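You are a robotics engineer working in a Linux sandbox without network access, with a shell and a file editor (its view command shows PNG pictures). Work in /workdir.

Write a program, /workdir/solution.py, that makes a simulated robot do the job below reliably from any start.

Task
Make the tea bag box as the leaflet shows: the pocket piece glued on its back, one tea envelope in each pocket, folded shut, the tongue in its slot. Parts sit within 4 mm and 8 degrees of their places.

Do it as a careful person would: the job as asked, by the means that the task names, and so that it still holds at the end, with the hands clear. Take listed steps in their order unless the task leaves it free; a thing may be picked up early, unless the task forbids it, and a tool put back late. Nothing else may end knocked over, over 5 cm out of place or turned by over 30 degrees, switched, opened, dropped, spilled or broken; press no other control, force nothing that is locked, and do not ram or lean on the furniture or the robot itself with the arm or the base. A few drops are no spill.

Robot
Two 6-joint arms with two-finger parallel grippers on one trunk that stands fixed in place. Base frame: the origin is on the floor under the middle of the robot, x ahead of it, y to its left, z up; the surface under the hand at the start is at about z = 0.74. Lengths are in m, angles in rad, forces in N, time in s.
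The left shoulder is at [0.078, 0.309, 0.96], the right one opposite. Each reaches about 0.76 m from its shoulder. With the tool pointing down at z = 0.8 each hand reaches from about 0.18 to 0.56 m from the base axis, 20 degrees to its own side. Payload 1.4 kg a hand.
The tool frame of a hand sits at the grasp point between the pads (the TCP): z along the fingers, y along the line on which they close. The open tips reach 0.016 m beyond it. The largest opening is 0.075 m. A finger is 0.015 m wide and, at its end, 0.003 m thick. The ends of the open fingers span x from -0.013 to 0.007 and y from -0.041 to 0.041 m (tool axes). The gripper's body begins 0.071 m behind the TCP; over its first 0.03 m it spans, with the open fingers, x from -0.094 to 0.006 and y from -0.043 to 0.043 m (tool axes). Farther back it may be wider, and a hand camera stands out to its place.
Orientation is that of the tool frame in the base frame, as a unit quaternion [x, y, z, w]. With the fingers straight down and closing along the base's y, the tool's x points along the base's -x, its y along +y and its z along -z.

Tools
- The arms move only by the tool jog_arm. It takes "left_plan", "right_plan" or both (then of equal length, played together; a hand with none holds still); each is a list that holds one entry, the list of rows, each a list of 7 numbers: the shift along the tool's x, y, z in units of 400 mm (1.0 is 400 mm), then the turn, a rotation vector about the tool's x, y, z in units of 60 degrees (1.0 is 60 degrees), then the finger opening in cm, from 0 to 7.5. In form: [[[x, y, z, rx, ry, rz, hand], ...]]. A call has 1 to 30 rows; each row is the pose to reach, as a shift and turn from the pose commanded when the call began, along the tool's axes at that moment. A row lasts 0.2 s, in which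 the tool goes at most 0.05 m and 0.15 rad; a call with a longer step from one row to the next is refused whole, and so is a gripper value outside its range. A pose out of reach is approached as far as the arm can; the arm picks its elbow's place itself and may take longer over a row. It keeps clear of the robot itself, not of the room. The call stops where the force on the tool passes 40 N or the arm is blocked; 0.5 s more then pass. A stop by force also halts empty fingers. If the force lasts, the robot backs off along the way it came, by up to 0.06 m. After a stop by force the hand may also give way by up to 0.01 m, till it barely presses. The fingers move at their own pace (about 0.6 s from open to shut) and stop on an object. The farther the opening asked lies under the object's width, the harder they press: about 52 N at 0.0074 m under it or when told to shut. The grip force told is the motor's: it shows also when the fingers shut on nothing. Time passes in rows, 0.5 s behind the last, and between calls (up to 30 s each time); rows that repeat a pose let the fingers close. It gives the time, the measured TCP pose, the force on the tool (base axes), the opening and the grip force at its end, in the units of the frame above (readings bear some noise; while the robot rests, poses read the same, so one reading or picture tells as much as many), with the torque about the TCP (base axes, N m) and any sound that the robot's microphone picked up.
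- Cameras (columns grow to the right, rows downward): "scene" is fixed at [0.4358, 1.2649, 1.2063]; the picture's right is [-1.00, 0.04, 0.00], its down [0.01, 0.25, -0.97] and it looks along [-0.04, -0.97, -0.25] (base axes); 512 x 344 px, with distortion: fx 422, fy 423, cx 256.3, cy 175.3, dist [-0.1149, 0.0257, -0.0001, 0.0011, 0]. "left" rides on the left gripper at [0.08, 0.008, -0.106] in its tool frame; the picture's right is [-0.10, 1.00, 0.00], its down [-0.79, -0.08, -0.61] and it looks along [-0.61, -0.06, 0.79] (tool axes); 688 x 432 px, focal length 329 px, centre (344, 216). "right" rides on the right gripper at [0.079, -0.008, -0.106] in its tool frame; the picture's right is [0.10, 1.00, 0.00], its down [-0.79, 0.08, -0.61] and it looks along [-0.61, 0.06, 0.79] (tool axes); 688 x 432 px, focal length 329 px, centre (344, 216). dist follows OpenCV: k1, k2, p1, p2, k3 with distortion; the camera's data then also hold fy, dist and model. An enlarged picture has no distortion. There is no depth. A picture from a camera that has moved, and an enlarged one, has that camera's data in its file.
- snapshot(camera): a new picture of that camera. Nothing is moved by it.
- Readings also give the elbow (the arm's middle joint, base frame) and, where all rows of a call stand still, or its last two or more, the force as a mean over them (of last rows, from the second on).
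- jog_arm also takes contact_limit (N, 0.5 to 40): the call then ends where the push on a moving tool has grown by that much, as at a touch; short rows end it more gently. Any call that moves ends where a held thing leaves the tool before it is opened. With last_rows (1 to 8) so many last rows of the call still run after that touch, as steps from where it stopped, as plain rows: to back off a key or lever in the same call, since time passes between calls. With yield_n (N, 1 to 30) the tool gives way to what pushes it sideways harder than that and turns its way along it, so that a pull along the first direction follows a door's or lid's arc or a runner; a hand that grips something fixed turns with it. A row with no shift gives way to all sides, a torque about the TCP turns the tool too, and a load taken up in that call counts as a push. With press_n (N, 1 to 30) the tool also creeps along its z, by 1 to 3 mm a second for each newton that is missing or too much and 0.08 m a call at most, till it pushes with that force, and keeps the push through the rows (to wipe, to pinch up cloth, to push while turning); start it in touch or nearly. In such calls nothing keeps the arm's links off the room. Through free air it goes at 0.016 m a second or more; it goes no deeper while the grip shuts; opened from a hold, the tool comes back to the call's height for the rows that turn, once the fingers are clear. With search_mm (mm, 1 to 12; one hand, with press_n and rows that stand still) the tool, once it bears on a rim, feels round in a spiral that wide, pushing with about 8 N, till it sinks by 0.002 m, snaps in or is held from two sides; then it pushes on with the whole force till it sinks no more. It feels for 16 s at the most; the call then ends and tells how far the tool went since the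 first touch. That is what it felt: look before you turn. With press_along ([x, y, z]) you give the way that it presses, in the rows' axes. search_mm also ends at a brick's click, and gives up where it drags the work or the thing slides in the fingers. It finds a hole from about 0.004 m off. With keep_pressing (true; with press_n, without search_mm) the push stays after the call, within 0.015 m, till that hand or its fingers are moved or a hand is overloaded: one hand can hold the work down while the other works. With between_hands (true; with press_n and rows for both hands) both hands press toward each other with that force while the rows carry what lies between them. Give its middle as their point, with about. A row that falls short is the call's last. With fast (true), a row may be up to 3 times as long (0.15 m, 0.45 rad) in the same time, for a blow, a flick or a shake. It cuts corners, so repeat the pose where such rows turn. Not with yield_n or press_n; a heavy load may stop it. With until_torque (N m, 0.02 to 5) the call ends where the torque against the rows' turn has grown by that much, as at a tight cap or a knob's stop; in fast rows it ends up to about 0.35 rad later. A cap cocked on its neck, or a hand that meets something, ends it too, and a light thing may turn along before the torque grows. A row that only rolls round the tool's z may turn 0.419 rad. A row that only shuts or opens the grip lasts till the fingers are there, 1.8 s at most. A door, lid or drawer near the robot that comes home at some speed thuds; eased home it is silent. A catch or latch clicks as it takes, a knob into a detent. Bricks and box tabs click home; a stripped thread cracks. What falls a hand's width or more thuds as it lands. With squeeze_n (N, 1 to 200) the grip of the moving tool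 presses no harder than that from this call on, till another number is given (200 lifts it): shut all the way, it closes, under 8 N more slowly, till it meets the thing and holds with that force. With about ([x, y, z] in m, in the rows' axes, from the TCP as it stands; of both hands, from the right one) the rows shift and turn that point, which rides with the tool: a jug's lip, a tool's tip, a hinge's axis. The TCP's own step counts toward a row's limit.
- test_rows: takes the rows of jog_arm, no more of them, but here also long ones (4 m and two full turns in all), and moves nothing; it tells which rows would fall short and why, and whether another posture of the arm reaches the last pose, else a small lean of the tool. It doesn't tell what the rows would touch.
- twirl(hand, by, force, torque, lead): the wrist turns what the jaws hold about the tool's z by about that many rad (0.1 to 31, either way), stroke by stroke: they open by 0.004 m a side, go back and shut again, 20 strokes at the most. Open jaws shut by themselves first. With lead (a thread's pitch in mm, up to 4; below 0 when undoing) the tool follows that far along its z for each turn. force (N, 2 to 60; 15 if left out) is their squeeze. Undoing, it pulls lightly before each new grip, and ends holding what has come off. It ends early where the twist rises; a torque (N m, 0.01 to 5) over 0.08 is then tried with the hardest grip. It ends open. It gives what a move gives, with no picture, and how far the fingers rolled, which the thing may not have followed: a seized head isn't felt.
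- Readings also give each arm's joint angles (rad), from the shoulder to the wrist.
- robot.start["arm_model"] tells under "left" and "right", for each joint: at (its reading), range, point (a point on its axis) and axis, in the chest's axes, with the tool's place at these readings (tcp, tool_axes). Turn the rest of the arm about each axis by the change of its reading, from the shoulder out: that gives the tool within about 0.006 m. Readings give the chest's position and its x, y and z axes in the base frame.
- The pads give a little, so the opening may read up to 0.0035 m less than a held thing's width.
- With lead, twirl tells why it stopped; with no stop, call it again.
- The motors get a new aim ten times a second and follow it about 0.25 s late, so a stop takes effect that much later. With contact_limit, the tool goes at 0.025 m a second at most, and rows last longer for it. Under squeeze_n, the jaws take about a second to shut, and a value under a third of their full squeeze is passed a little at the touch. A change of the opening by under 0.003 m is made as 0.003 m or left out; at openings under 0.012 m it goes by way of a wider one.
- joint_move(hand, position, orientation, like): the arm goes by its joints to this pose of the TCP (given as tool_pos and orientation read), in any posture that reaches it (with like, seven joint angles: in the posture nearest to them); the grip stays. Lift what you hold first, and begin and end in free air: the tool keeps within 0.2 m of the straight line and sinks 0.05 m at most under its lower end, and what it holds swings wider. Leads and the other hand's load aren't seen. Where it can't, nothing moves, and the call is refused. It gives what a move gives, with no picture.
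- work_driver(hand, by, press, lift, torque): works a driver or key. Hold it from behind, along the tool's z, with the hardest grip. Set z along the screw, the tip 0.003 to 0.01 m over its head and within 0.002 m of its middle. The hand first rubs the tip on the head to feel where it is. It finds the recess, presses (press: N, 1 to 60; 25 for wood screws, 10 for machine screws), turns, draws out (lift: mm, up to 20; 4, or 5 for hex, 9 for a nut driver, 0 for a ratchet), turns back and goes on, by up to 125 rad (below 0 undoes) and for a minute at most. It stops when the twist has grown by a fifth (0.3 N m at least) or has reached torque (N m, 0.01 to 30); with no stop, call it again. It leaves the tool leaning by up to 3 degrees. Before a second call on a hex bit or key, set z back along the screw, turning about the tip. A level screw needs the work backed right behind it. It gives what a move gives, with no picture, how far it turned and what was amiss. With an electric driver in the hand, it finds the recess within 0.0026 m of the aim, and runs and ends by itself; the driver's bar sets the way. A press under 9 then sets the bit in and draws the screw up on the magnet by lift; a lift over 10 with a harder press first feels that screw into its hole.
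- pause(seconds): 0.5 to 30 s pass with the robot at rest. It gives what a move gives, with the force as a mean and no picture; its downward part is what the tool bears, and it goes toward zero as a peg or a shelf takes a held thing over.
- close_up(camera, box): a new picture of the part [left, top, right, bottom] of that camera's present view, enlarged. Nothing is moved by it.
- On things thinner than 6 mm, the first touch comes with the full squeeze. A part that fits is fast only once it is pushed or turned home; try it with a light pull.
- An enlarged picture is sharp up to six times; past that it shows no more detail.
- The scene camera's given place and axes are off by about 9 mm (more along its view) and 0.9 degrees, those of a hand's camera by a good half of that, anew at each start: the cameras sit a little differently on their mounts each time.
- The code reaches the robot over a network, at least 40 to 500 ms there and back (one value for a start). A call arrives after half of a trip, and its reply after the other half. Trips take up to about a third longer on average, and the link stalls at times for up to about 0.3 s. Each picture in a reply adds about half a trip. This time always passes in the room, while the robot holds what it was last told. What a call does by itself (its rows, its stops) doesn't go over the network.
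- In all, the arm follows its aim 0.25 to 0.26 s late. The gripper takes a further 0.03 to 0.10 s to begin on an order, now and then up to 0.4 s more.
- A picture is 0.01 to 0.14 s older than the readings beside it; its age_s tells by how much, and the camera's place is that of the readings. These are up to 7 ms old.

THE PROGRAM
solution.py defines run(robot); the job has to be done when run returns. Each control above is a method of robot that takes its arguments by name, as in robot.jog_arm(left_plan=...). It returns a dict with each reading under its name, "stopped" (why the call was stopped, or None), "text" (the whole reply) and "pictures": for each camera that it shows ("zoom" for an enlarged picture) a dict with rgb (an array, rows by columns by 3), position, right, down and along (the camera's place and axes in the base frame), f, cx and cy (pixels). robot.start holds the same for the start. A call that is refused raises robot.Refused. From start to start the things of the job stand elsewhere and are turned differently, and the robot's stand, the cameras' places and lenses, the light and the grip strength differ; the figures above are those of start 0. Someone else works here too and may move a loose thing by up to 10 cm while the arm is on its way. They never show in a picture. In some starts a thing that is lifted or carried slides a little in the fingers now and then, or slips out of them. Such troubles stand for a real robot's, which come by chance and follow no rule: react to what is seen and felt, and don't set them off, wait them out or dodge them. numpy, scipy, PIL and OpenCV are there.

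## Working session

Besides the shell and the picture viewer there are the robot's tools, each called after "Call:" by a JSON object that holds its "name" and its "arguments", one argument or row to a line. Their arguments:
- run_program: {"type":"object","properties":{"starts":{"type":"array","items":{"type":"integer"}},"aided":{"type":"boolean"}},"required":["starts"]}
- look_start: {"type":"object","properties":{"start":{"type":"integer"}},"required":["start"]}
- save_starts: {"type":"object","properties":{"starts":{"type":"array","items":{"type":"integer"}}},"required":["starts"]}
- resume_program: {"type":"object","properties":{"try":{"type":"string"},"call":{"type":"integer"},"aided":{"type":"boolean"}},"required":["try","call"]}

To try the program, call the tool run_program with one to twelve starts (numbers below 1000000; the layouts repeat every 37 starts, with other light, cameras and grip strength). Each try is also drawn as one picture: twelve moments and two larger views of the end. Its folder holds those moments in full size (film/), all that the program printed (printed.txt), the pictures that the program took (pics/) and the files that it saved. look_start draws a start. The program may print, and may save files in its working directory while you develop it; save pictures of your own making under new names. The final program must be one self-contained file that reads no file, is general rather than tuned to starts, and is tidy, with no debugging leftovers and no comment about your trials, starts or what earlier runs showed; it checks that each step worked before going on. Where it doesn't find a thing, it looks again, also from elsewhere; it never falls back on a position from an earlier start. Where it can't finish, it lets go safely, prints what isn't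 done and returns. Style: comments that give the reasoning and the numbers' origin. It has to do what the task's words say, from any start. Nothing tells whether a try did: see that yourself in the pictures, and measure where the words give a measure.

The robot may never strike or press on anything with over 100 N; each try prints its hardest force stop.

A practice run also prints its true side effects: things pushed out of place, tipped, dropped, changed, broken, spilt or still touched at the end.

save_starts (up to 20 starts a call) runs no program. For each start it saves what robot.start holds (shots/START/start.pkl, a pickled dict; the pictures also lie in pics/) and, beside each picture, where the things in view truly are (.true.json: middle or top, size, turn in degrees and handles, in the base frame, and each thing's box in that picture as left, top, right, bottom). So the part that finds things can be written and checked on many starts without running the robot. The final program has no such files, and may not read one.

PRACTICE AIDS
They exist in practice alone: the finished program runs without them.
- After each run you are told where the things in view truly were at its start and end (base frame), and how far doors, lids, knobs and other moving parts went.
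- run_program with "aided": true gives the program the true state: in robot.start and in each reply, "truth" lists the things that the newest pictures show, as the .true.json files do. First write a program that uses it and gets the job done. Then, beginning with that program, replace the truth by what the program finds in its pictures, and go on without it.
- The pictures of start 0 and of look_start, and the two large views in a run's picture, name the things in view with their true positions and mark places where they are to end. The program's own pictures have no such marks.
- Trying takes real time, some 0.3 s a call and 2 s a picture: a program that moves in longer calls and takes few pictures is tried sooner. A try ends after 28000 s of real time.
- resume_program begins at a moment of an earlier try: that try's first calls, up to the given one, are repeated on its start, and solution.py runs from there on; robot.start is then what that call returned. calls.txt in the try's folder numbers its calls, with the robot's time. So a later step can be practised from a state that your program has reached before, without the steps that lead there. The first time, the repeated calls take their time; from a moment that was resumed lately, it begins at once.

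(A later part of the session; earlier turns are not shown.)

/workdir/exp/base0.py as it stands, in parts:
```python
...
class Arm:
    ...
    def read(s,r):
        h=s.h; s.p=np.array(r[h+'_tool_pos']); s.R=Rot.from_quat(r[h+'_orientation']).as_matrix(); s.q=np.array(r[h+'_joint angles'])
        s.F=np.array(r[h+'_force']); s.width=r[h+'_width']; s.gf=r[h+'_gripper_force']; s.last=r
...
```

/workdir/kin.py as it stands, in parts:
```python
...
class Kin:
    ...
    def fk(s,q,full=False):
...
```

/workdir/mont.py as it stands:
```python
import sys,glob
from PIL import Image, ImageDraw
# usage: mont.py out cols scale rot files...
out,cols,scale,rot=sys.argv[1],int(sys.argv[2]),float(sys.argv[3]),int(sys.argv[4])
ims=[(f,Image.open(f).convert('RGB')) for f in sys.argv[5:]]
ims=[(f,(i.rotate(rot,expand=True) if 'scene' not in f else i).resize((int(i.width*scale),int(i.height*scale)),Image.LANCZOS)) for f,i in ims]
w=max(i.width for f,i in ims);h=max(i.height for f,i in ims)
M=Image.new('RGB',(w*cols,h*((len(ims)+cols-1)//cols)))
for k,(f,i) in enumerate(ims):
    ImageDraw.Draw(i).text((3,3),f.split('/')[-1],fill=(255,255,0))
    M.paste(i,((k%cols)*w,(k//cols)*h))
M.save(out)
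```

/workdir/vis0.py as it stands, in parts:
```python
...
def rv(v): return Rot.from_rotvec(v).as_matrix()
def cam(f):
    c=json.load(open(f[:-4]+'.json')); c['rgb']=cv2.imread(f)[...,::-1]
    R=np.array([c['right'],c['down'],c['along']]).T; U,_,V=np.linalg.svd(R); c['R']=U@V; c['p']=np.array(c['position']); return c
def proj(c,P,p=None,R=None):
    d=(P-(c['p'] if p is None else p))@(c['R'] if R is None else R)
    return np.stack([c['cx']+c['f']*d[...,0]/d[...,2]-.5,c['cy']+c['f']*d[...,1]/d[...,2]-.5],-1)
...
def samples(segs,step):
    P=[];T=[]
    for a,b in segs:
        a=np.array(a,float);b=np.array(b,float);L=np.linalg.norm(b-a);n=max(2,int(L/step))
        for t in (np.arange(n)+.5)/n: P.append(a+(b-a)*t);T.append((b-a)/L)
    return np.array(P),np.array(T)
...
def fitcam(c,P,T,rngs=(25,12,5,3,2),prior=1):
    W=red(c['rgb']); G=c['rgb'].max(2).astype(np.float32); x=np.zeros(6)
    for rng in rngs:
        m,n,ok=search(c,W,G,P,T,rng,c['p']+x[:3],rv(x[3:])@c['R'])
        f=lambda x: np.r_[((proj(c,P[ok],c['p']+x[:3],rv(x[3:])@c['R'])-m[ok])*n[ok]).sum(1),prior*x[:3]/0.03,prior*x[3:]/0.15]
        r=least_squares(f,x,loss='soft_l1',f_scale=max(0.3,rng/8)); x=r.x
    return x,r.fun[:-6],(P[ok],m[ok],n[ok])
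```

View /tmp/m.png

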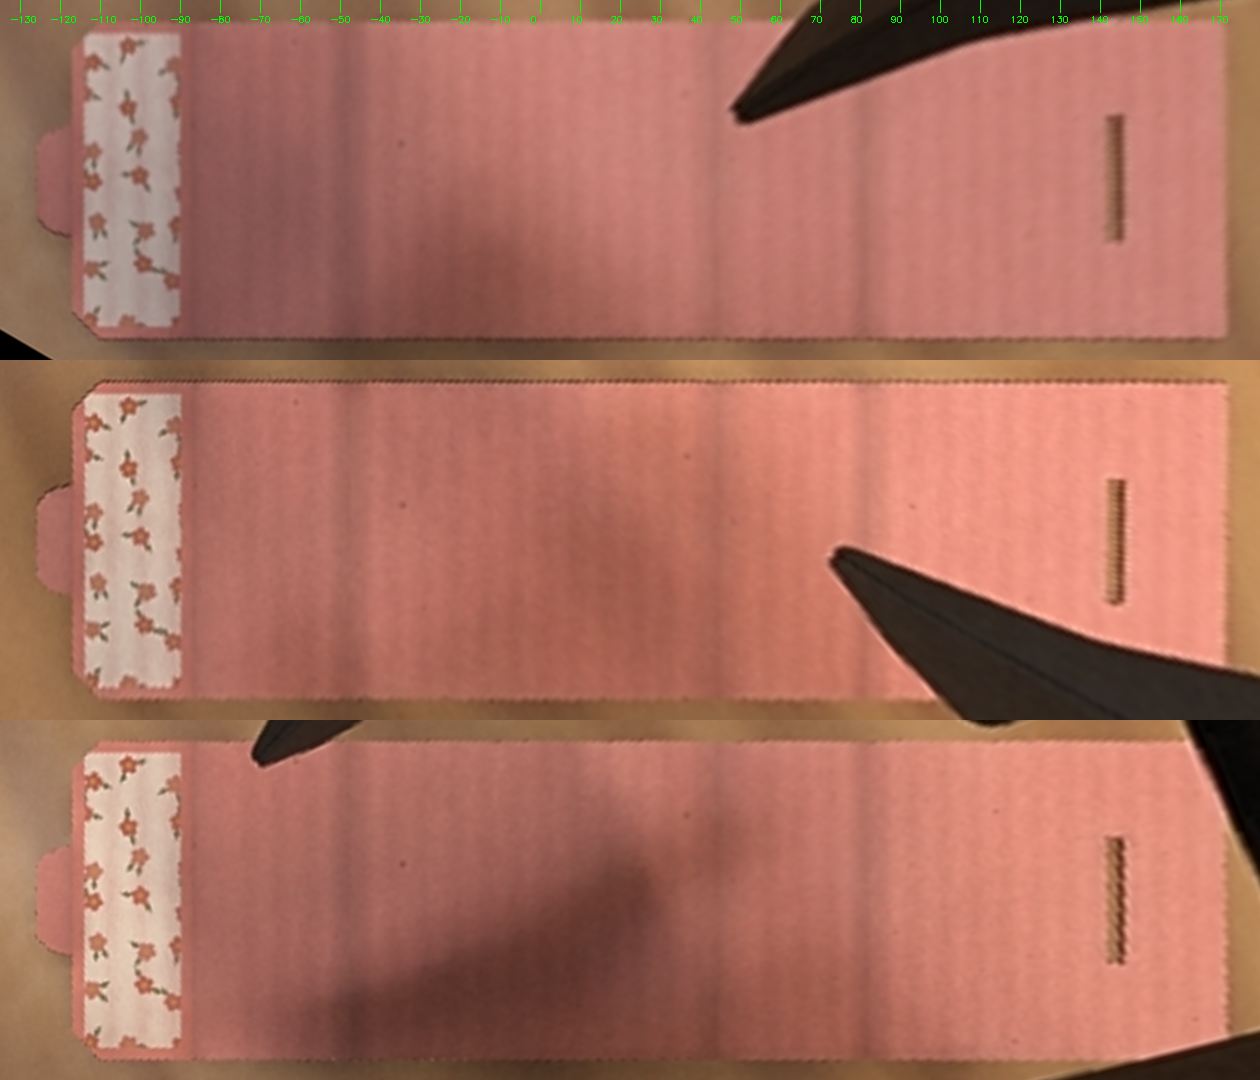

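```bash
cd /workdir; cat > t6.py <<'EOF'
from vis0 import *
from kin import Kin
import glob,pickle,sys
run=sys.argv[1] if len(sys.argv)>1 else 'runs/008_start0'
y=np.radians(-27); u=np.array([np.cos(y),np.sin(y),0]); n=np.array([-u[1],u[0],0]); o=np.array([0.435,0.03,0.7412])
w=lambda a,b:o+(a*u+b*n)/1000
segs=[(w(170,-40),w(-85,-40)),(w(-85,40),w(170,40)),(w(173,38),w(173,-38)),(w(-124,-8),w(-124,8))]
P,T=samples(segs,0.003)
lg=pickle.load(open(run+'/log.pkl','rb')); st=lg['start']
for h in ('left','right'):
    K=Kin(st,h); views=[]; last=st
    files=sorted(glob.glob(run+f'/pics/*_{h}.png'))
    reads=[st]
    for nn,name,kw,r in lg['log']:
        if 'time' in r: last=r
        if name=='snapshot' and kw['camera']==h: reads.append(last)
    for f,r in zip(files,reads):
        c=cam(f); x,res,obs=fitcam(c,P,T)
        views.append((c,obs,np.array(r[h+'_joint angles']),np.array(r[h+'_tool_pos']),Rot.from_quat(r[h+'_orientation']).as_matrix()))
    def campose(v,x,mode):
        c,obs,q,p,R=v
        dq=np.zeros(7); dq[K.idx]=x[:6]
        p0,R0,PP,A=K.fk(q,True)
        if mode>1:
            tau=np.cross(A,np.array([PP[2]*.5+PP[3]*.5,PP[5]]).mean(0)-PP)[:,2]; tau[3:]=np.cross(A,(p0*.4+PP[5]*.6)-PP)[3:,2]
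            dq[K.idx]-=tau*x[15:21]
        p1,R1=K.fk(q+dq); D=R1@R0.T
        return p1+D@(c['p']-p0)+R1@x[6:9], D@R@rv(x[9:12])@R.T@c['R'], p1-p0, Rot.from_matrix(D).as_rotvec()
    for mode in (1,2):
        def fun(x):
            out=[]
            for v in views:
                pc,Rc,_,_=campose(v,x,mode); Pp,m,nn=v[1]
                Pp=(Pp-o)@rv([0,0,x[14]]).T+o+[x[12],x[13],0]
                out.append(((proj(v[0],Pp,pc,Rc)-m)*nn).sum(1)*0.3)
            return np.concatenate(out+[x[:6]/0.03,x[6:9]/0.004,x[9:12]/0.008,x[12:14]/0.0004,x[14:15]/0.005,x[15:]/0.1])
        r=least_squares(fun,np.zeros(21),loss='soft_l1',x_scale=0.01); x=r.x
        print(h,mode,'rms px',np.median(np.abs(r.fun[:-21]))/0.3*1.48,'dq',np.degrees(x[:6]),'cam',x[6:9]*1000,np.degrees(x[9:12]),'blank',x[12:14]*1000,np.degrees(x[14]),x[15:])
        k=0
        for v in views:
            N=len(v[1][0]); print('%.2f'%(np.median(np.abs(r.fun[k:k+N]))/0.3),end=' '); k+=N
        print()
    for v in views[:6]: a=campose(v,x,2); print('   tcp err',a[2]*1000,np.degrees(a[3]))
EOF
python3 t6.py
```

```text
left 1 rms px 0.5233586956332227 dq [-0.089  0.621  0.174  0.237 -0.347 -2.893] cam [ 4.927 -0.795 -5.403] [ 0.666 -0.444  0.085] blank [-3.594  0.299] 0.19350939767921055 [0. 0. 0. 0. 0. 0.]
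0.69 0.41 0.64 0.53 0.44 0.20 0.34 0.21 0.14 0.15 0.54 
left 2 rms px 0.4897541594669564 dq [-0.259  1.758 -2.752  1.403 -0.379 -2.875] cam [ 5.428 -0.736 -0.907] [ 0.69  -0.44   0.102] blank [-1.387  0.241] 0.3879040628537175 [ 0.    -0.04   0.126  0.062  0.153  0.008]
0.84 0.22 0.42 0.51 0.36 0.33 0.36 0.20 0.14 0.17 0.52 
   tcp err [0.589 2.311 0.626] [-1.011  0.883 -2.613]
   tcp err [-0.718  2.651 -0.687] [ 0.808  1.276 -2.598]
   tcp err [ 0.684  3.539 -1.319] [ 1.029  0.73  -2.621]
   tcp err [ 2.214  1.051 -0.925] [ 0.325  0.659 -2.619]
   tcp err [-0.784  4.016 -1.186] [ 0.946  1.04  -2.611]
   tcp err [ 1.16   3.332 -1.997] [ 0.547 -0.142 -2.371]
right 1 rms px 0.46530077586839325 dq [-1.137  1.245 -0.356  0.088 -1.988  1.703] cam [ -0.184  -1.375 -10.313] [-0.106 -0.278  0.14 ] blank [-0.015  0.071] -0.5466693635359089 [0. 0. 0. 0. 0. 0.]
0.46 0.20 0.35 0.40 0.26 0.35 0.26 0.24 0.56 0.22 
right 2 rms px 0.39179894353092837 dq [-1.025 -0.16  -0.546  0.436 -1.782  1.925] cam [-2.132 -0.159 -6.462] [0.06  0.143 0.102] blank [-0.155 -0.044] -0.5836837701346168 [0.    0.035 0.025 0.145 0.037 0.001]
0.42 0.22 0.23 0.25 0.22 0.23 0.24 0.23 0.62 0.20 
   tcp err [ 0.446  0.987 -0.19 ] [ 1.51   1.038 -2.945]
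   tcp err [ 0.235 -1.793 -2.889] [ 0.849  2.047 -2.632]
   tcp err [ 1.287 -2.239 -3.461] [ 1.245  1.574 -2.724]
   tcp err [-1.213 -2.537 -2.876] [ 0.944  2.037 -2.705]
   tcp err [ 0.36  -3.526 -5.115] [ 1.186  1.927 -2.543]
   tcp err [ 1.347 -2.027  0.136] [ 0.741  2.544 -2.325]
```

```bash
cd /workdir; cat > src/a_geom.py <<'EOF'
import time

import cv2
import numpy as np
from scipy.ndimage import gaussian_filter1d, map_coordinates
from scipy.optimize import least_squares
from scipy.spatial.transform import Rotation

MM = 0.001
X, Y, Z = np.eye(3)


def vec(*mm):
    """A vector in metres from millimetres."""
    return np.array(mm, float) * MM


def unit(v):
    return np.asarray(v, float) / np.linalg.norm(v)


def turn(v):
    """The rotation matrix of a rotation vector (Rodrigues)."""
    return cv2.Rodrigues(np.asarray(v, float))[0]


def about(axis, degrees):
    return turn(unit(axis) * np.radians(degrees))


def rotvec(R):
    return Rotation.from_matrix(R).as_rotvec()


def wrap(degrees):
    return (degrees + 180.0) % 360.0 - 180.0


def heading(v):
    return np.degrees(np.arctan2(v[1], v[0]))


class Pose:
    """A rigid placement. pose @ pose chains them, pose @ points maps points."""

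    def __init__(self, p=(0, 0, 0), R=None):
        self.p = np.array(p, float)
        self.R = np.eye(3) if R is None else np.array(R, float)

    def __matmul__(self, other):
        if isinstance(other, Pose):
            return Pose(self.R @ other.p + self.p, self.R @ other.R)
        return np.asarray(other) @ self.R.T + self.p

    def inv(self):
        return Pose(-self.R.T @ self.p, self.R.T)

    def shifted(self, d):
        return Pose(self.p + d, self.R)

    def nudged(self, x):
        """Shifted by x[:3] and turned by x[3:] about its own origin, both in the outer axes."""
        return Pose(self.p + x[:3], turn(x[3:6]) @ self.R)

    def minus(self, other):
        return np.r_[self.p - other.p, rotvec(self.R @ other.R.T)]

    @property
    def yaw(self):
        return heading(self.R[:, 0])

    def __repr__(self):
        return f"({np.round(self.p / MM, 1)} mm, {np.round(np.degrees(rotvec(self.R)), 1)} deg)"


def pointing(yaw, pitch=0.0, roll=0.0):
    """Tool axes: fingers down and the camera behind them for one who faces along yaw; pitch
    swings the fingertips forward, roll swings them to the left."""
    return about(Z, yaw) @ about(Y, -pitch) @ about(X, roll) @ np.diag([-1.0, 1.0, -1.0])


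class Chain:
    """An arm's kinematics, from robot.start["arm_model"]. The third of its seven joints is fixed."""
    MOVING = [0, 1, 3, 4, 5, 6]

    def __init__(self, start, hand):
        model = start["arm_model"][hand]
        chest = Pose(start["chest position"], np.array(start["chest axes"]).T)
        self.at = np.array(model["at"])[self.MOVING]
        self.limits = np.array(model["range"])[self.MOVING]
        self.points = chest @ np.array(model["point"])[self.MOVING]
        self.axes = np.array([unit(chest.R @ model["axis"][j]) for j in self.MOVING])
        u, _, vt = np.linalg.svd(np.array(model["tool_axes"]).T)
        self.tool = chest @ Pose(model["tcp"], u @ vt)
        # With the elbow and the wrist's yaw at a right angle and all else at zero, the upper arm
        # stands up and the hand points ahead: the link lengths for the inverse are read off there.
        tool, points, axes = self.forward([0, 0, np.pi / 2, 0, np.pi / 2, 0], True)
        self.base = points[0]
        self.signs = np.sign([axes[0, 2], axes[4, 2], axes[5, 0]])
        wrist = np.array([points[4, 0], self.base[1], points[3, 2]])
        self.wrist_in_tool = tool.inv() @ wrist
        self.shoulder = np.array([points[1, 0] - self.base[0], points[1, 2]])
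        self.upper = points[2, 2] - points[1, 2]
        fore = points[3] - points[2]
        self.fore, self.fore_bend = np.hypot(fore[0], fore[2]), np.arctan2(fore[2], fore[0])
        self.hand = wrist[0] - points[3, 0]

    def forward(self, q, with_joints=False):
        link, points, axes = Pose(), [], []
        for point, axis, angle in zip(self.points, self.axes, np.asarray(q) - self.at):
            points.append(link @ point)
            axes.append(link.R @ axis)
            R = turn(axis * angle)
            link = link @ Pose(point - R @ point, R)
        tool = link @ self.tool
        return (tool, np.array(points), np.array(axes)) if with_joints else tool

    def inverse(self, pose):
        """Joint angles (elbow up) and the least room that is left to a joint's limit or to the
        stretched arm, in rad; below zero the pose is out of reach."""
        wrist = pose @ self.wrist_in_tool - self.base
        swing = np.arctan2(wrist[1], wrist[0])
        R = turn(Z * -swing) @ pose.R
        dip, yaw = np.arctan2(-R[2, 2], R[0, 2]), np.arcsin(np.clip(R[1, 2], -1, 1))
        rest = (turn(Y * dip) @ turn(Z * yaw)).T @ R
        roll = np.arctan2(rest[2, 1], rest[1, 1])
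        ahead = np.hypot(wrist[0], wrist[1]) - self.hand * np.cos(dip) - self.shoulder[0]
        up = wrist[2] + self.base[2] + self.hand * np.sin(dip) - self.shoulder[1]
        cos = (ahead ** 2 + up ** 2 - self.upper ** 2 - self.fore ** 2) / (2 * self.upper * self.fore)
        bend = np.arccos(np.clip(cos, -1, 1))
        lean = np.arctan2(ahead, up) - np.arctan2(self.fore * np.sin(bend), self.upper + self.fore * np.cos(bend))
        elbow = bend + self.fore_bend
        q = np.array([swing * self.signs[0], lean, elbow, dip + np.pi / 2 - lean - elbow,
                      np.pi / 2 + yaw * self.signs[1], roll * self.signs[2]])
        stretch = bend - 0.25 if cos < 1 else -0.25 - (cos - 1) * 3
        return q, min(np.min(q - self.limits[:, 0]), np.min(self.limits[:, 1] - q), stretch)
EOF
cat > t7.py <<'EOF'
exec(open('src/a_geom.py').read())
import pickle
np.set_printoptions(precision=4,suppress=True,linewidth=170)
for s in (0,9):
  st=pickle.load(open(f'shots/{s}/start.pkl','rb'))
  for h in ('left','right'):
    k=Chain(st,h); rng=np.random.default_rng(0); E=[]
    for i in range(200):
        q=np.array([0,0.6,1.4,0.5,1.57,0])+rng.uniform(-1,1,6)*[1,0.5,0.6,0.9,1,1.9]
        q2,m=k.inverse(k.forward(q)); E.append(k.forward(q2).minus(k.forward(q)))
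    print(np.abs(E).max(0),k.wrist_in_tool,k.upper,k.fore,k.hand,k.signs)
lg=pickle.load(open('runs/008_start0/log.pkl','rb')); k=Chain(lg['start'],'left')
for n,name,kw,r in lg['log'][20:50:2]:
    if 'time' in r: print(k.forward(np.array(r['left_joint angles'])[k.MOVING]).minus(Pose(r['left_tool_pos'],Rotation.from_quat(r['left_orientation']).as_matrix())))
EOF
python3 t7.py
```

```text
[0.0001 0.0001 0.0001 0.0002 0.0002 0.0002] [-0.044   0.     -0.1663] 0.26397844098544754 0.25224172717832294 0.07403187289150598 [-1.  1. -1.]
[0.0001 0.0001 0.0001 0.0002 0.0002 0.0001] [-0.044   0.     -0.1664] 0.26399313157420945 0.25226519196188063 0.07396634496453403 [ 1. -1.  1.]
[0.     0.     0.0001 0.0001 0.0001 0.0002] [-0.044   0.     -0.1663] 0.26398077234497275 0.25227980438949554 0.0739835571661851 [-1.  1. -1.]
[0.0001 0.0001 0.0001 0.0001 0.0001 0.0002] [-0.044   0.     -0.1663] 0.2640370585437444 0.25224484129041763 0.07408278467071505 [ 1. -1.  1.]
[-0.0002 -0.0002 -0.0003 -0.0003  0.0008 -0.0021]
[-0.0006 -0.0001 -0.0005 -0.0005  0.0014  0.0015]
[ 0.0001 -0.0003  0.0005 -0.0012 -0.0015 -0.001 ]
[ 0.     -0.0001  0.0003 -0.0013 -0.0011 -0.    ]
[-0.      0.0001 -0.0003  0.0014 -0.0021 -0.0001]
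[-0.0005 -0.0009  0.0001  0.0001 -0.0004 -0.0007]
[ 0.     -0.0001  0.      0.0006  0.0004  0.0029]
[-0.0004 -0.0001  0.0004  0.0005 -0.0005  0.0009]
[-0.0001 -0.0005 -0.0002  0.0012  0.0003 -0.0001]
[-0.0003 -0.0002  0.0001  0.0005 -0.0005  0.0009]
[-0.0001 -0.0001 -0.0004  0.0006  0.0004  0.0009]
[ 0.0001 -0.0002 -0.     -0.0012 -0.0025  0.0008]
[-0.0001 -0.      0.0002 -0.0003 -0.0013 -0.0011]
[-0.0002 -0.0004  0.0001 -0.0006 -0.0002 -0.0021]
[-0.0001 -0.0002 -0.0001  0.0008 -0.0005 -0.0001]
```

```bash
cd /workdir; cat > exp/arm1.py <<'EOF'

import pickle
np.set_printoptions(precision=4,suppress=True,linewidth=170)
_out=open('out.txt','w')
def say(*a): print(*a,file=_out,flush=True)
class Log:
    def __init__(s,robot):
        s.r=robot; s.start=robot.start; s.Refused=robot.Refused; s.log=[]; s.n=0; s.truth=robot.start.get('truth')
    def __getattr__(s,name):
        def f(**kw):
            s.n+=1
            r=getattr(s.r,name)(**kw)
            rr={k:v for k,v in r.items() if k!='pictures'}
            rr['pictures']={k:{a:b for a,b in v.items() if a!='rgb'} for k,v in r.get('pictures',{}).items()}
            if r.get('truth'): s.truth=r['truth']
            ex=[l for l in r['text'].split('\n') if not l.startswith(('time','left','right','chest','taken')) and 'times; it has' not in l]
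            if ex: say('  [%d]'%s.n,ex)
            s.log.append((s.n,name,kw,rr)); return r
        return f
    def save(s):
        pickle.dump({'start':{k:v for k,v in s.start.items() if k!='pictures'},'log':s.log},open('log.pkl','wb'))
def tr(robot,*names):
    T=robot.truth; T=T['things'] if isinstance(T,dict) else T
    o=[]
    for t in T:
        if any(t['name'].endswith(n) for n in names): o.append((t['name'].split()[-1],t['now']) if 'now' in t else (t['name'].split()[-1],t['centre'],t['yaw'],t['tilt']))
    return o
HING=('box','bottom','front','top','flap','tongue')
OFF={'left':np.radians([-0.089,0.621,0.174,0.237,-0.347,-2.893]),'right':np.radians([-1.137,1.245,-0.356,0.088,-1.988,1.703])}
class Arm:
    def __init__(s,robot,h):
        s.robot=robot; s.h=h; s.k=Chain(robot.start,h); s.off=OFF[h]; s.note(robot.start); s.cmd=s.read; s.w=7.5 if s.width>0.07 else 0; s.goal=s.pose
    def note(s,r):
        h=s.h; s.read=Pose(r[h+'_tool_pos'],Rotation.from_quat(r[h+'_orientation']).as_matrix())
        s.F=np.array(r[h+'_force']); s.width=r[h+'_width']; s.gf=r[h+'_gripper_force']; s.last=r
        s.pose=s.k.forward(s.k.inverse(s.read)[0]+s.off)
    def as_read(s,P): return s.k.forward(s.k.inverse(P)[0]-s.off)
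    def rows(s,pts,**kw):
        while pts:
            ch,pts=pts[:30],pts[30:]; I=s.cmd.inv()
            rows=[list(map(float,np.r_[(I@a).p/0.4,rotvec((I@a).R)/np.radians(60),s.w])) for a in ch]
            r=s.robot.jog_arm(**{s.h+'_plan':[rows]},**kw); s.note(r); s.cmd=ch[-1]
            if r['stopped']: say('STOP',r['stopped']); s.cmd=s.read; s.goal=s.pose; break
        return r
    def move(s,p=None,R=None,w=None,step=0.03,ang=0.1,hold=0,joint=False,**kw):
        s.goal=G=Pose(s.goal.p if p is None else p,s.goal.R if R is None else R)
        if s.k.inverse(G)[1]<0: say('UNREACH',s.h,G,s.k.inverse(G))
        if w is not None: s.w=w
        T=s.as_read(G)
        if joint:
            q0,q1=s.k.inverse(s.cmd)[0],s.k.inverse(T)[0]
            for n in range(1,200):
                pts=[s.cmd]+[s.k.forward(q0+(q1-q0)*(i+1)/n) for i in range(n)]
                D=np.array([b.minus(a) for a,b in zip(pts,pts[1:])])
                if np.linalg.norm(D[:,:3],axis=1).max()<0.045 and np.linalg.norm(D[:,3:],axis=1).max()<0.14: break
            pts=pts[1:]
        else:
            d=T.minus(s.cmd); n=max(1,int(np.ceil(max(np.linalg.norm(d[:3])/step,np.linalg.norm(d[3:])/ang))))
            pts=[s.cmd.nudged(d*(i+1)/n) for i in range(n)]
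        return s.rows(pts+[T]*hold,**kw)
    def path(s,poses,**kw):
        s.goal=poses[-1]
        for G in poses:
            if s.k.inverse(G)[1]<0: say('UNREACH',s.h,G,s.k.inverse(G)); break
        return s.rows([s.as_read(P) for P in poses],**kw)
    def st(s): 
        e=s.read.minus(s.cmd)
        return f"#{s.robot.n} t={s.last['time']} {s.h} p={(s.pose.p*1000).round(1)} err={(e[:3]*1000).round(1)} {np.degrees(e[3:]).round(1)} F={s.F} w={s.width} gf={s.gf}"
    def snap(s):
        s.pic=s.robot.snapshot(camera=s.h)['pictures'][s.h]; return s.pic
    def zoom(s,p,w):
        I=s.robot.start['pictures'][s.h]['rgb'].shape if 'pictures' in s.robot.start and s.h in s.robot.start['pictures'] else (432,688)
        sg=1 if s.h=='left' else -1
        c=s.pose@Pose([0.08,0.008*sg,-0.106],np.array([[-0.1*sg,1,0],[-0.79,-0.08*sg,-0.61],[-0.61,-0.06*sg,0.79]]).T)
        d=c.inv()@np.array(p); u,v=344+329.4*d[0]/d[2],216+329.4*d[1]/d[2]; hh=w*432/688
        u=np.clip(u,w,688-w); v=np.clip(v,hh,432-hh)
        return s.robot.close_up(camera=s.h,box=[int(u-w),int(v-hh),int(u+w),int(v+hh)])
def szoom(robot,p,w):
    d=np.array(p)-[0.4358,1.2649,1.2063]; z=d@[-0.0425,-0.9663,-0.2538]
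    u=256.3+422*(d@[-0.999,0.044,0])/z; v=175.3+423*(d@[0.0112,0.2536,-0.9672])/z; hh=w*344/512
    return robot.close_up(camera='scene',box=[int(u-w),int(v-hh),int(u+w),int(v+hh)])
def run(robot):
    robot=Log(robot)
    try: main(robot)
    finally: robot.save()
BO=Pose([0.435,0.03,0.741],about(Z,-27))
EOF
cat > exp/e2.py <<'EOF'
def main(robot):
    L,R=Arm(robot,'left'),Arm(robot,'right')
    # gripper shape: side view and front view from the scene camera
    L.move([0.40,0.58,0.93],pointing(0,0,-20),joint=True); szoom(robot,L.pose@vec(0,0,-80),105)
    L.move([0.40,0.52,0.93],pointing(90,-20,0),joint=True); szoom(robot,L.pose@vec(0,0,-80),105)
    L.move(w=0,hold=2); szoom(robot,L.pose@vec(0,0,-80),105)
    L.move(w=6)
    g=np.array([0.521,0.326,0.84])
    L.move(g+[0,0,0.07],pointing(0,0),joint=True); L.move(g,step=0.02); say(L.st()); L.snap()
    L.move(w=0,squeeze_n=4,hold=4); say(L.st())
    L.move(g+[0,0,0.06],step=0.01); say(L.st(),tr(robot,'glue')); szoom(robot,g+[0,0,0.02],60); say(tr(robot,'glue'))
    L.move([0.435,0.12,0.89]); L.move([0.435,0.03,0.84]); L.snap(); say(L.st(),tr(robot,'glue'))
    L.move([0.435,0.03,0.826],step=0.005); L.snap(); say(L.st(),tr(robot,'glue'))
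    for n in (6,9,13,20):
        L.move(squeeze_n=n,hold=5); say(n,L.st()); szoom(robot,[0.435,0.03,0.77],43)
    L.move(squeeze_n=4,hold=3); say(L.st())
    L.move([0.45,0.03,0.86],step=0.01); L.snap(); szoom(robot,[0.435,0.03,0.77],43)
EOF
cat src/a_geom.py exp/arm1.py exp/e2.py > solution.py
```

```text
(no output)
```

Call:
{"name": "run_program", "arguments": {
  "starts": [0],
  "aided": true
}}

```text
start 0: the program ran to its end; ended at 38 s after 30 calls; force stops 0; side effects: none; picture: runs/009_start0/film.png
truly, at the start (base frame, m): tea bag box middle [0.435, 0.03, 0.741], turned 63.0 degrees; pleated pocket piece middle [0.379, 0.334, 0.792], turned -93.0 degrees; tea envelope middle [0.486, -0.25, 0.782], turned -110.0 degrees; tea envelope middle [0.318, -0.187, 0.782], turned -110.0 degrees; tea envelope middle [0.402, -0.218, 0.782], turned -110.0 degrees; sachet board middle [0.402, -0.218, 0.753], turned -110.0 degrees; tea bag box bottom middle [0.493, 0.001, 0.741], turned to 0.0 degrees (shut 90.0, open 0.0); tea bag box top middle [0.376, 0.06, 0.741], turned to 0.0 degrees (shut 90.0, open 0.0); craft glue middle [0.521, 0.326, 0.814], turned -93.0 degrees; glue board middle [0.436, 0.331, 0.765], turned -93.0 degrees; tea bag box front middle [0.549, -0.028, 0.741], turned to 0.0 degrees (shut 90.0, open 0.0); tea bag box flap middle [0.345, 0.075, 0.741], turned to 0.0 degrees (shut 90.0, open 0.0); tea bag box tongue middle [0.327, 0.084, 0.741], turned to 0.0 degrees (shut 90.0, open 0.0); tea towel middle [0.576, 0.567, 0.761], its own corners [[0.457, 0.638, 0.747], [0.457, 0.482, 0.759], [0.693, 0.496, 0.747], [0.693, 0.637, 0.747]], 32% lying open; linen tray middle [0.575, 0.565, 0.76], turned -90.0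 degrees; leaflet middle [0.764, -0.067, 0.873], turned -110.0 degrees
truly, at the end (base frame, m): tea bag box middle [0.435, 0.03, 0.741], turned 63.0 degrees; pleated pocket piece middle [0.379, 0.334, 0.792], turned -93.0 degrees; tea envelope middle [0.486, -0.25, 0.782], turned -110.0 degrees; tea envelope middle [0.318, -0.187, 0.782], turned -110.0 degrees; tea envelope middle [0.402, -0.218, 0.782], turned -110.0 degrees; tea bag box top middle [0.376, 0.06, 0.741], turned to 0.0 degrees (shut 90.0, open 0.0); tea bag box flap middle [0.345, 0.075, 0.741], turned to 0.0 degrees (shut 90.0, open 0.0); tea bag box tongue middle [0.327, 0.084, 0.741], turned to 0.0 degrees (shut 90.0, open 0.0); tea bag box bottom middle [0.493, 0.001, 0.741], turned to 0.0 degrees (shut 90.0, open 0.0); tea bag box front middle [0.549, -0.028, 0.741], turned to 0.0 degrees (shut 90.0, open 0.0); sachet board middle [0.402, -0.218, 0.753], turned -110.0 degrees; glue board middle [0.436, 0.331, 0.765], turned -93.0 degrees; craft glue middle [0.521, 0.326, 0.814], turned -93.0 degrees; leaflet middle [0.764, -0.067, 0.873], turned -110.0 degrees
truly, parts that move: tea bag box bottom turns from 90 (shut) to 0 (open) degrees: 0 at the start, 0 to 0 on the way, 0 at the end; tea bag box top turns from 90 (shut) to 0 (open) degrees: 0 at the start, 0 to 0 on the way, 0 at the end; tea bag box front turns from 90 (shut) to 0 (open) degrees: 0 at the start, 0 to 0 on the way, 0 at the end; tea bag box flap turns from 90 (shut) to 0 (open) degrees: 0 at the start, 0 to 0 on the way, 0 at the end; tea bag box tongue turns from 90 (shut) to 0 (open) degrees: 0 at the start, 0 to 0 on the way, 0 at the end
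```

```bash
cd /workdir; D=$(ls -d runs/*|tail -1); cat $D/out.txt; python3 mont.py /tmp/m.png 3 0.9 0 $(ls $D/pics/*.png | grep -v 000_)
```

```text
UNREACH left ([400. 580. 930.] mm, [  0.  177.3 -31.3] deg) (array([-0.7203,  1.1987,  0.2405,  1.938 ,  1.3108, -0.7512]), np.float64(-0.954784843263276))
UNREACH left ([400. 520. 930.] mm, [ 116.4 -116.4   20.5] deg) (array([-0.7525,  0.9391,  0.7637,  1.6826,  1.3185,  0.7872]), np.float64(-0.14672060814350574))
UNREACH left ([400. 520. 930.] mm, [ 116.4 -116.4   20.5] deg) (array([-0.7525,  0.9391,  0.7637,  1.6826,  1.3185,  0.7872]), np.float64(-0.14672060814350574))
UNREACH left ([400. 520. 930.] mm, [ 116.4 -116.4   20.5] deg) (array([-0.7525,  0.9391,  0.7637,  1.6826,  1.3185,  0.7872]), np.float64(-0.14672060814350574))
UNREACH left ([521. 326. 910.] mm, [  0. 180.   0.] deg) (array([-0.0518,  1.1971,  0.2405,  1.704 ,  1.5708, -0.0518]), np.float64(-0.38053408164039615))
#9 t=12.6 left p=[457.3 263.6 860.3] err=[-63.7 -62.9  19.1] [13.5  0.7 -1.7] F=[ 0.1 -0.2  0.5] w=0.0598 gf=0.1
#11 t=18.0 left p=[456.9 265.1 858.9] err=[-64.1 -61.4  17.7] [13.8  0.8 -2. ] F=[ 0.2 -0.6  1.2] w=0.0 gf=0.1
UNREACH left ([521. 326. 900.] mm, [  0. 180.   0.] deg) (array([-0.0518,  1.2151,  0.2405,  1.686 ,  1.5708, -0.0518]), np.float64(-0.2969724285387747))
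#12 t=19.9 left p=[456.2 251.7 915. ] err=[-62.8 -74.6  14.6] [13.8  0.9 -2.3] F=[-1.5  0.8 -0.7] w=0.0 gf=0.2 [('glue', [0.521, 0.326, 0.814], -93.0, 0)]
[('glue', [0.521, 0.326, 0.814], -93.0, 0)]
#16 t=24.0 left p=[361.4 -10.1 795.9] err=[-73.6 -41.  -45.1] [14.   0.5 -2.5] F=[-2.   3.5  0.6] w=0.0 gf=0.1 [('glue', [0.521, 0.326, 0.814], -93.0, 0)]
#18 t=25.6 left p=[360.6  -7.2 783.3] err=[-74.3 -38.1 -43.8] [14.1  0.7 -2.4] F=[ 1.  -0.5  0.4] w=0.0 gf=0.0 [('glue', [0.521, 0.326, 0.814], -93.0, 0)]
6 #19 t=27.8 left p=[360.5  -7.  783.2] err=[-74.4 -37.9 -43.9] [14.2  0.7 -2.3] F=[-0.3 -1.1  0.8] w=0.0 gf=0.0
9 #21 t=30.0 left p=[360.5  -6.9 783.1] err=[-74.4 -37.8 -44. ] [14.2  0.7 -2.3] F=[-0.3  0.2  0.7] w=0.0 gf=0.0
13 #23 t=32.1 left p=[360.5  -6.9 783. ] err=[-74.4 -37.8 -44.1] [14.2  0.7 -2.3] F=[-0.2  0.   0.4] w=0.0 gf=0.1
20 #25 t=34.3 left p=[360.4  -6.8 782.9] err=[-74.5 -37.7 -44.2] [14.2  0.7 -2.3] F=[-0.4 -0.4  0.9] w=0.0 gf=0.1
#27 t=36.1 left p=[360.4  -6.8 782.8] err=[-74.5 -37.7 -44.3] [14.2  0.7 -2.3] F=[-0.5  0.8  0.4] w=0.0 gf=0.0
```

View /tmp/m.png

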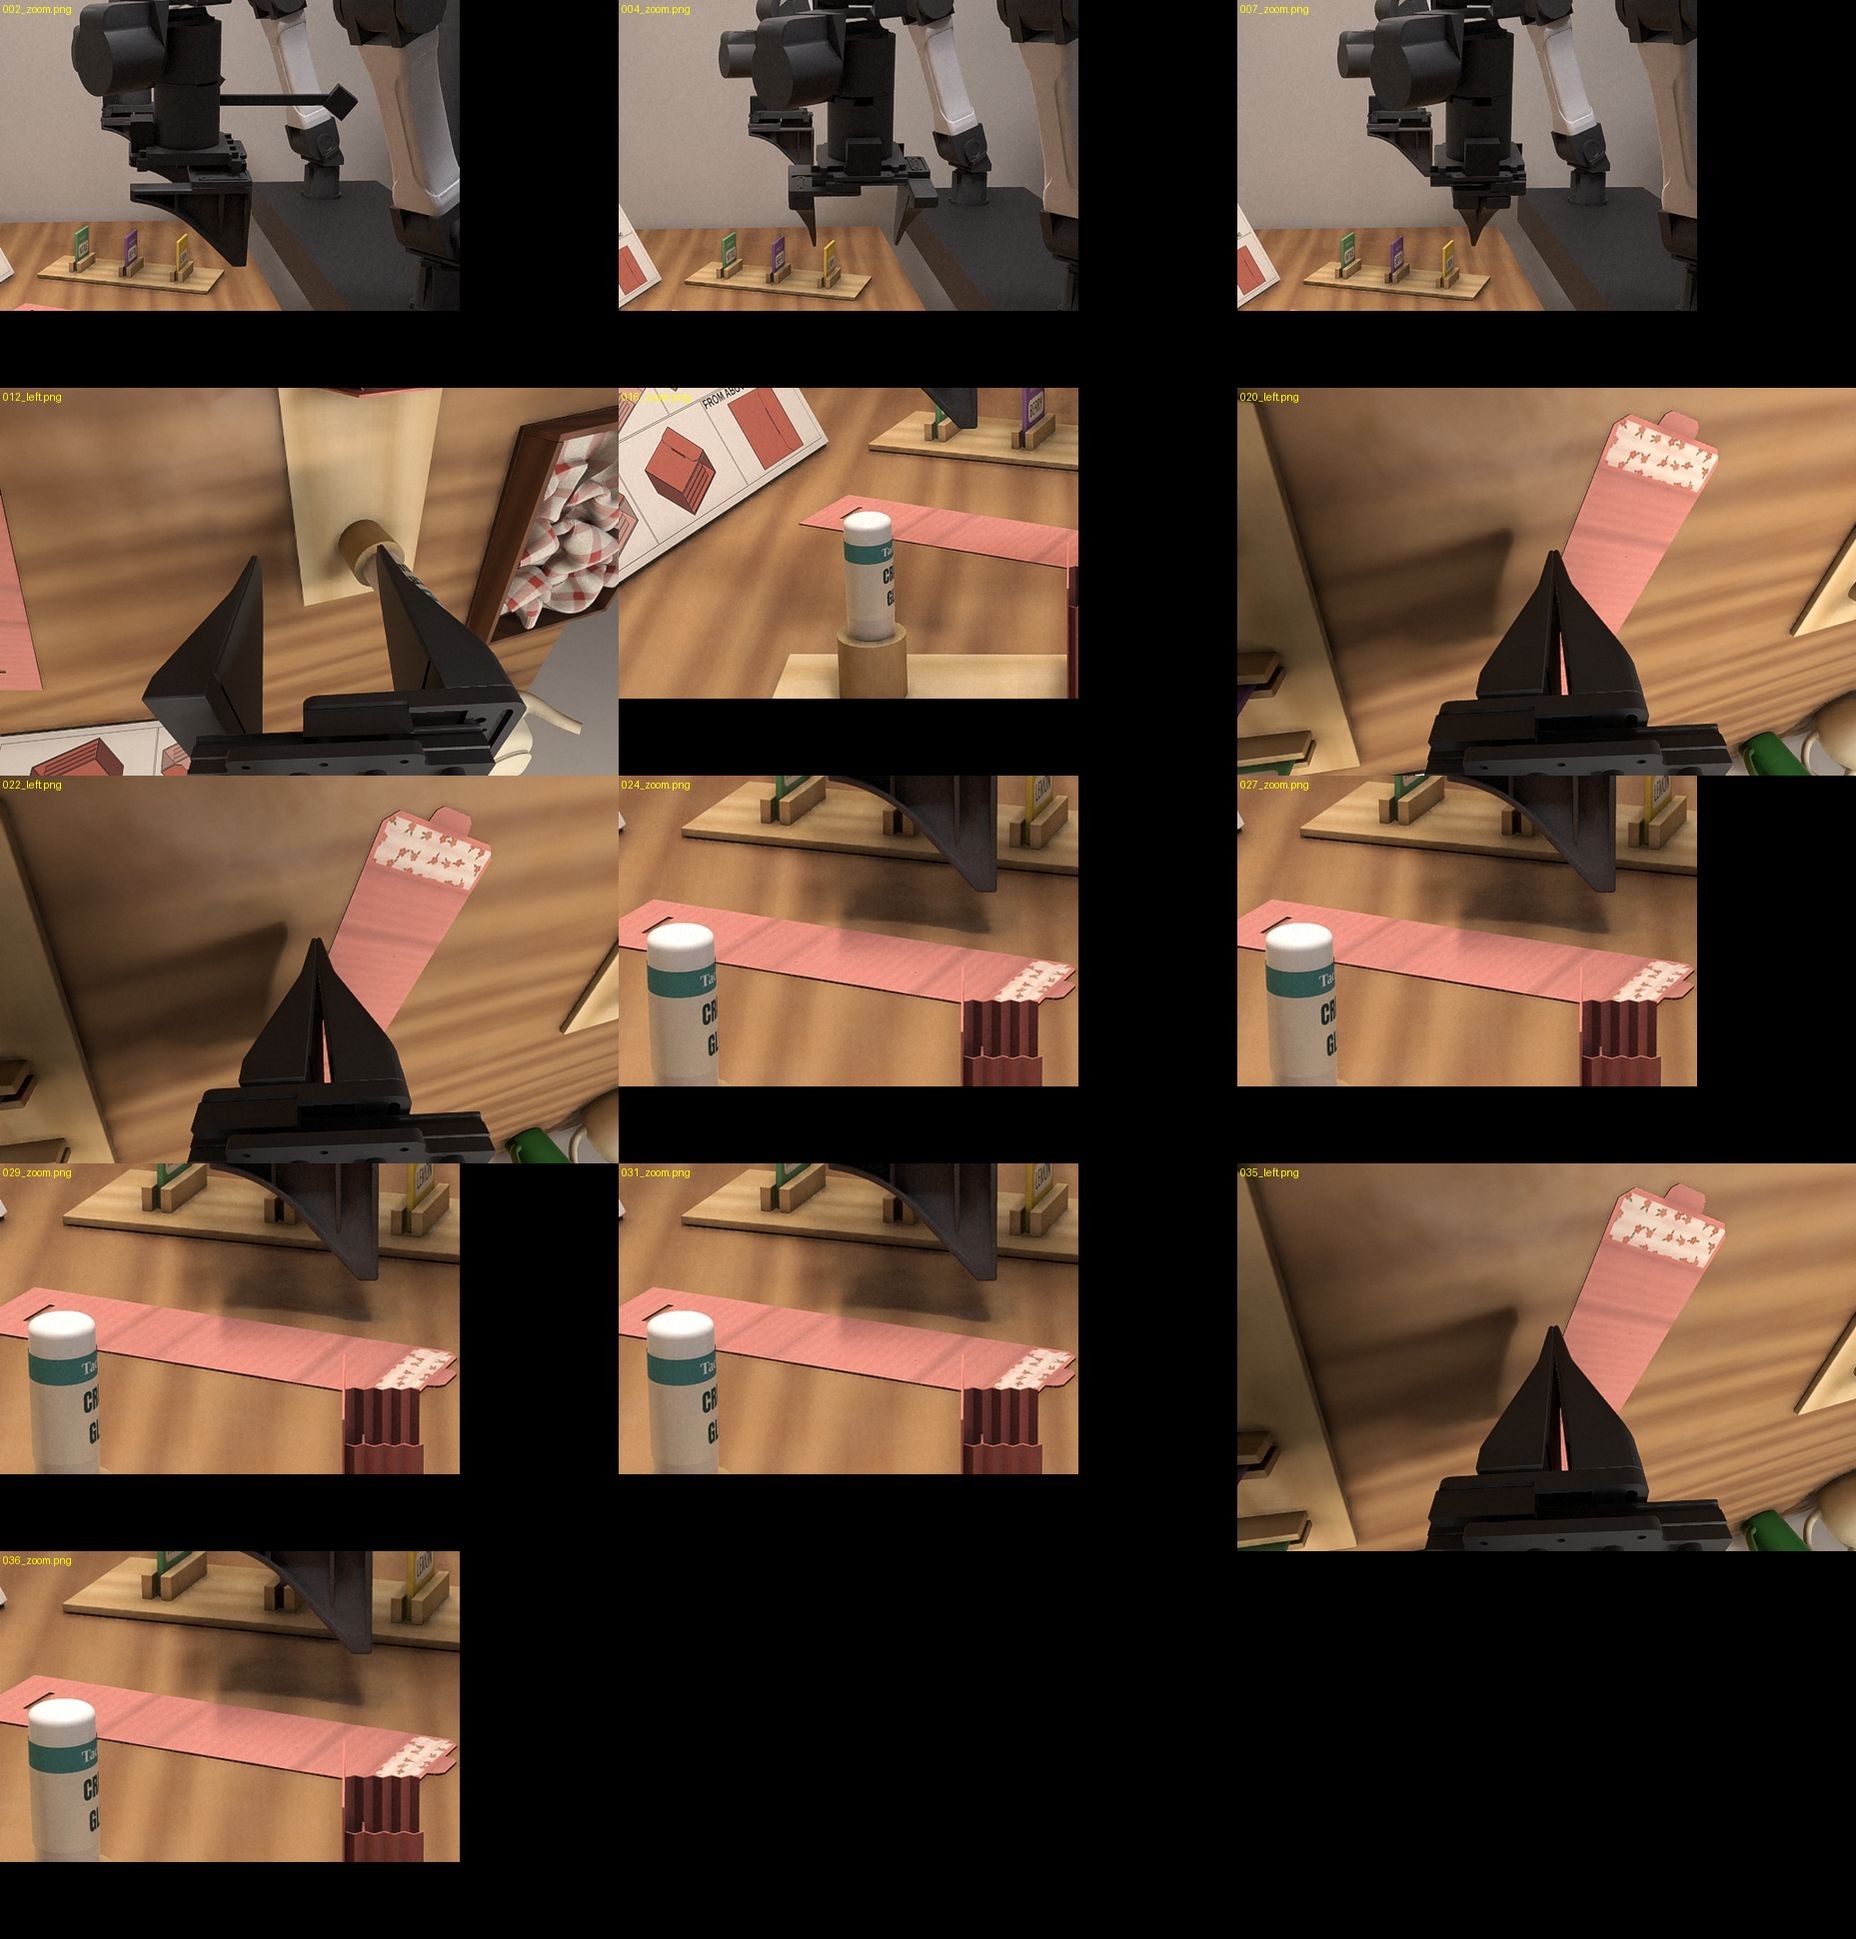

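```bash
cd /workdir; sed -i "s/if s.k.inverse(G)\[1\]<0: say('UNREACH',s.h,G,s.k.inverse(G))$/if s.k.inverse(G)[1]<0: raise Exception(str(('UNREACH',s.h,G,s.k.inverse(G))))/" exp/arm1.py
cat > exp/e2.py <<'EOF'
def main(robot):
    L,R=Arm(robot,'left'),Arm(robot,'right')
    C=np.array([0.4358,1.2649,1.2063])
    L.move([0.33,0.47,0.97],pointing(0,0,0),joint=True)
    L.move([0.33,0.47,0.95],pointing(0,0,20),joint=True); szoom(robot,L.pose@vec(-20,0,-60),75); say(L.pose)
    L.move([0.33,0.47,0.95],pointing(85,20,0),joint=True); szoom(robot,L.pose@vec(0,0,-60),75); say(L.pose)
    L.move(w=0,hold=2); szoom(robot,L.pose@vec(0,0,-60),75)
    L.move(w=6)
    g=np.array([0.521,0.326,0.84])
    L.move(g+[-0.03,0,0.07],pointing(0,30),joint=True); L.move(g,step=0.02); say(L.st()); L.snap()
    L.move(w=0,squeeze_n=4,hold=4); say(L.st())
    L.move(g+[0,0,0.06],step=0.01); say(L.st(),tr(robot,'glue')); szoom(robot,g+[0,0,0.02],60); say(tr(robot,'glue'))
    L.move([0.435,0.12,0.89]); L.move([0.435,0.03,0.84]); 
    L.move([0.435,0.03,0.826],step=0.005); L.snap(); say(L.st(),tr(robot,'glue'))
    for n in (6,9,13,20):
        L.move(squeeze_n=n,hold=5); say(n,L.st()); L.zoom([0.435,0.03,0.75],60)
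    L.move(squeeze_n=4,hold=3); say(L.st())
    L.move([0.45,0.03,0.86],step=0.01); L.zoom([0.435,0.03,0.75],100)
EOF
cat src/a_geom.py exp/arm1.py exp/e2.py > solution.py
cat > mont.py <<'EOF'
import sys,glob
from PIL import Image, ImageDraw
# usage: mont.py cols width rot files...  -> /tmp/m.png ; rot applies to hand-camera pictures (688 wide)
cols,w,rot=int(sys.argv[1]),int(sys.argv[2]),int(sys.argv[3])
ims=[(f,Image.open(f).convert('RGB')) for f in sys.argv[4:]]
ims=[(f,(i.rotate(rot,expand=True) if i.width!=512 and 'film' not in f else i).resize((w,int(i.height*w/i.width)),Image.LANCZOS)) for f,i in ims]
h=max(i.height for f,i in ims)
M=Image.new('RGB',(w*cols,h*((len(ims)+cols-1)//cols)))
for k,(f,i) in enumerate(ims):
    ImageDraw.Draw(i).text((3,3),f.split('/')[-1][:-4],fill=(255,255,0))
    M.paste(i,((k%cols)*w,(k//cols)*h))
M.save('/tmp/m.png')
EOF
```

```text
(no output)
```

Call:
{"name": "run_program", "arguments": {
  "starts": [0],
  "aided": true
}}

```text
start 0: the program ran to its end; ended at 37 s after 29 calls; force stops 0; side effects: cozy glue is still touched; picture: runs/010_start0/film.png
truly, at the start (base frame, m): tea bag box middle [0.435, 0.03, 0.741], turned 63.0 degrees; pleated pocket piece middle [0.379, 0.334, 0.792], turned -93.0 degrees; tea envelope middle [0.486, -0.25, 0.782], turned -110.0 degrees; tea envelope middle [0.318, -0.187, 0.782], turned -110.0 degrees; tea envelope middle [0.402, -0.218, 0.782], turned -110.0 degrees; sachet board middle [0.402, -0.218, 0.753], turned -110.0 degrees; tea bag box bottom middle [0.493, 0.001, 0.741], turned to 0.0 degrees (shut 90.0, open 0.0); tea bag box top middle [0.376, 0.06, 0.741], turned to 0.0 degrees (shut 90.0, open 0.0); craft glue middle [0.521, 0.326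, 0.814], turned -93.0 degrees; glue board middle [0.436, 0.331, 0.765], turned -93.0 degrees; tea bag box front middle [0.549, -0.028, 0.741], turned to 0.0 degrees (shut 90.0, open 0.0); tea bag box flap middle [0.345, 0.075, 0.741], turned to 0.0 degrees (shut 90.0, open 0.0); tea bag box tongue middle [0.327, 0.084, 0.741], turned to 0.0 degrees (shut 90.0, open 0.0); tea towel middle [0.576, 0.567, 0.761], its own corners [[0.457, 0.638, 0.747], [0.457, 0.482, 0.759], [0.693, 0.496, 0.747], [0.693, 0.637, 0.747]], 32% lying open; linen tray middle [0.575, 0.565, 0.76], turned -90.0 degrees; leaflet middle [0.764, -0.067, 0.873], turned -110.0 degrees
truly, at the end (base frame, m): tea bag box middle [0.435, 0.03, 0.741], turned 63.0 degrees; pleated pocket piece middle [0.379, 0.334, 0.792], turned -93.0 degrees; tea envelope middle [0.486, -0.25, 0.782], turned -110.0 degrees; tea envelope middle [0.318, -0.187, 0.782], turned -110.0 degrees; tea envelope middle [0.402, -0.218, 0.782], turned -110.0 degrees; craft glue middle [0.448, 0.028, 0.829], turned -93.0 degrees; tea bag box bottom middle [0.493, 0.001, 0.741], turned to 0.0 degrees (shut 90.0, open 0.0); tea bag box top middle [0.376, 0.06, 0.741], turned to 0.0 degrees (shut 90.0, open 0.0); tea bag box front middle [0.549, -0.028, 0.741], turned to 0.0 degrees (shut 90.0, open 0.0); tea bag box flap middle [0.345, 0.075, 0.741], turned to 0.0 degrees (shut 90.0, open 0.0); tea bag box tongue middle [0.327, 0.084, 0.741], turned to 0.0 degrees (shut 90.0, open 0.0); sachet board middle [0.402, -0.218, 0.753], turned -110.0 degrees; leaflet middle [0.764, -0.067, 0.873], turned -110.0 degrees; glue board middle [0.436, 0.331, 0.765], turned -93.0 degrees
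truly, parts that move: tea bag box bottom turns from 90 (shut) to 0 (open) degrees: 0 at the start, 0 to 0 on the way, 0 at the end; tea bag box top turns from 90 (shut) to 0 (open) degrees: 0 at the start, 0 to 0 on the way, 0 at the end; tea bag box front turns from 90 (shut) to 0 (open) degrees: 0 at the start, 0 to 0 on the way, 0 at the end; tea bag box flap turns from 90 (shut) to 0 (open) degrees: 0 at the start, 0 to 0 on the way, 0 at the end; tea bag box tongue turns from 90 (shut) to 0 (open) degrees: 0 at the start, 0 to 0 on the way, 0 at the end
```

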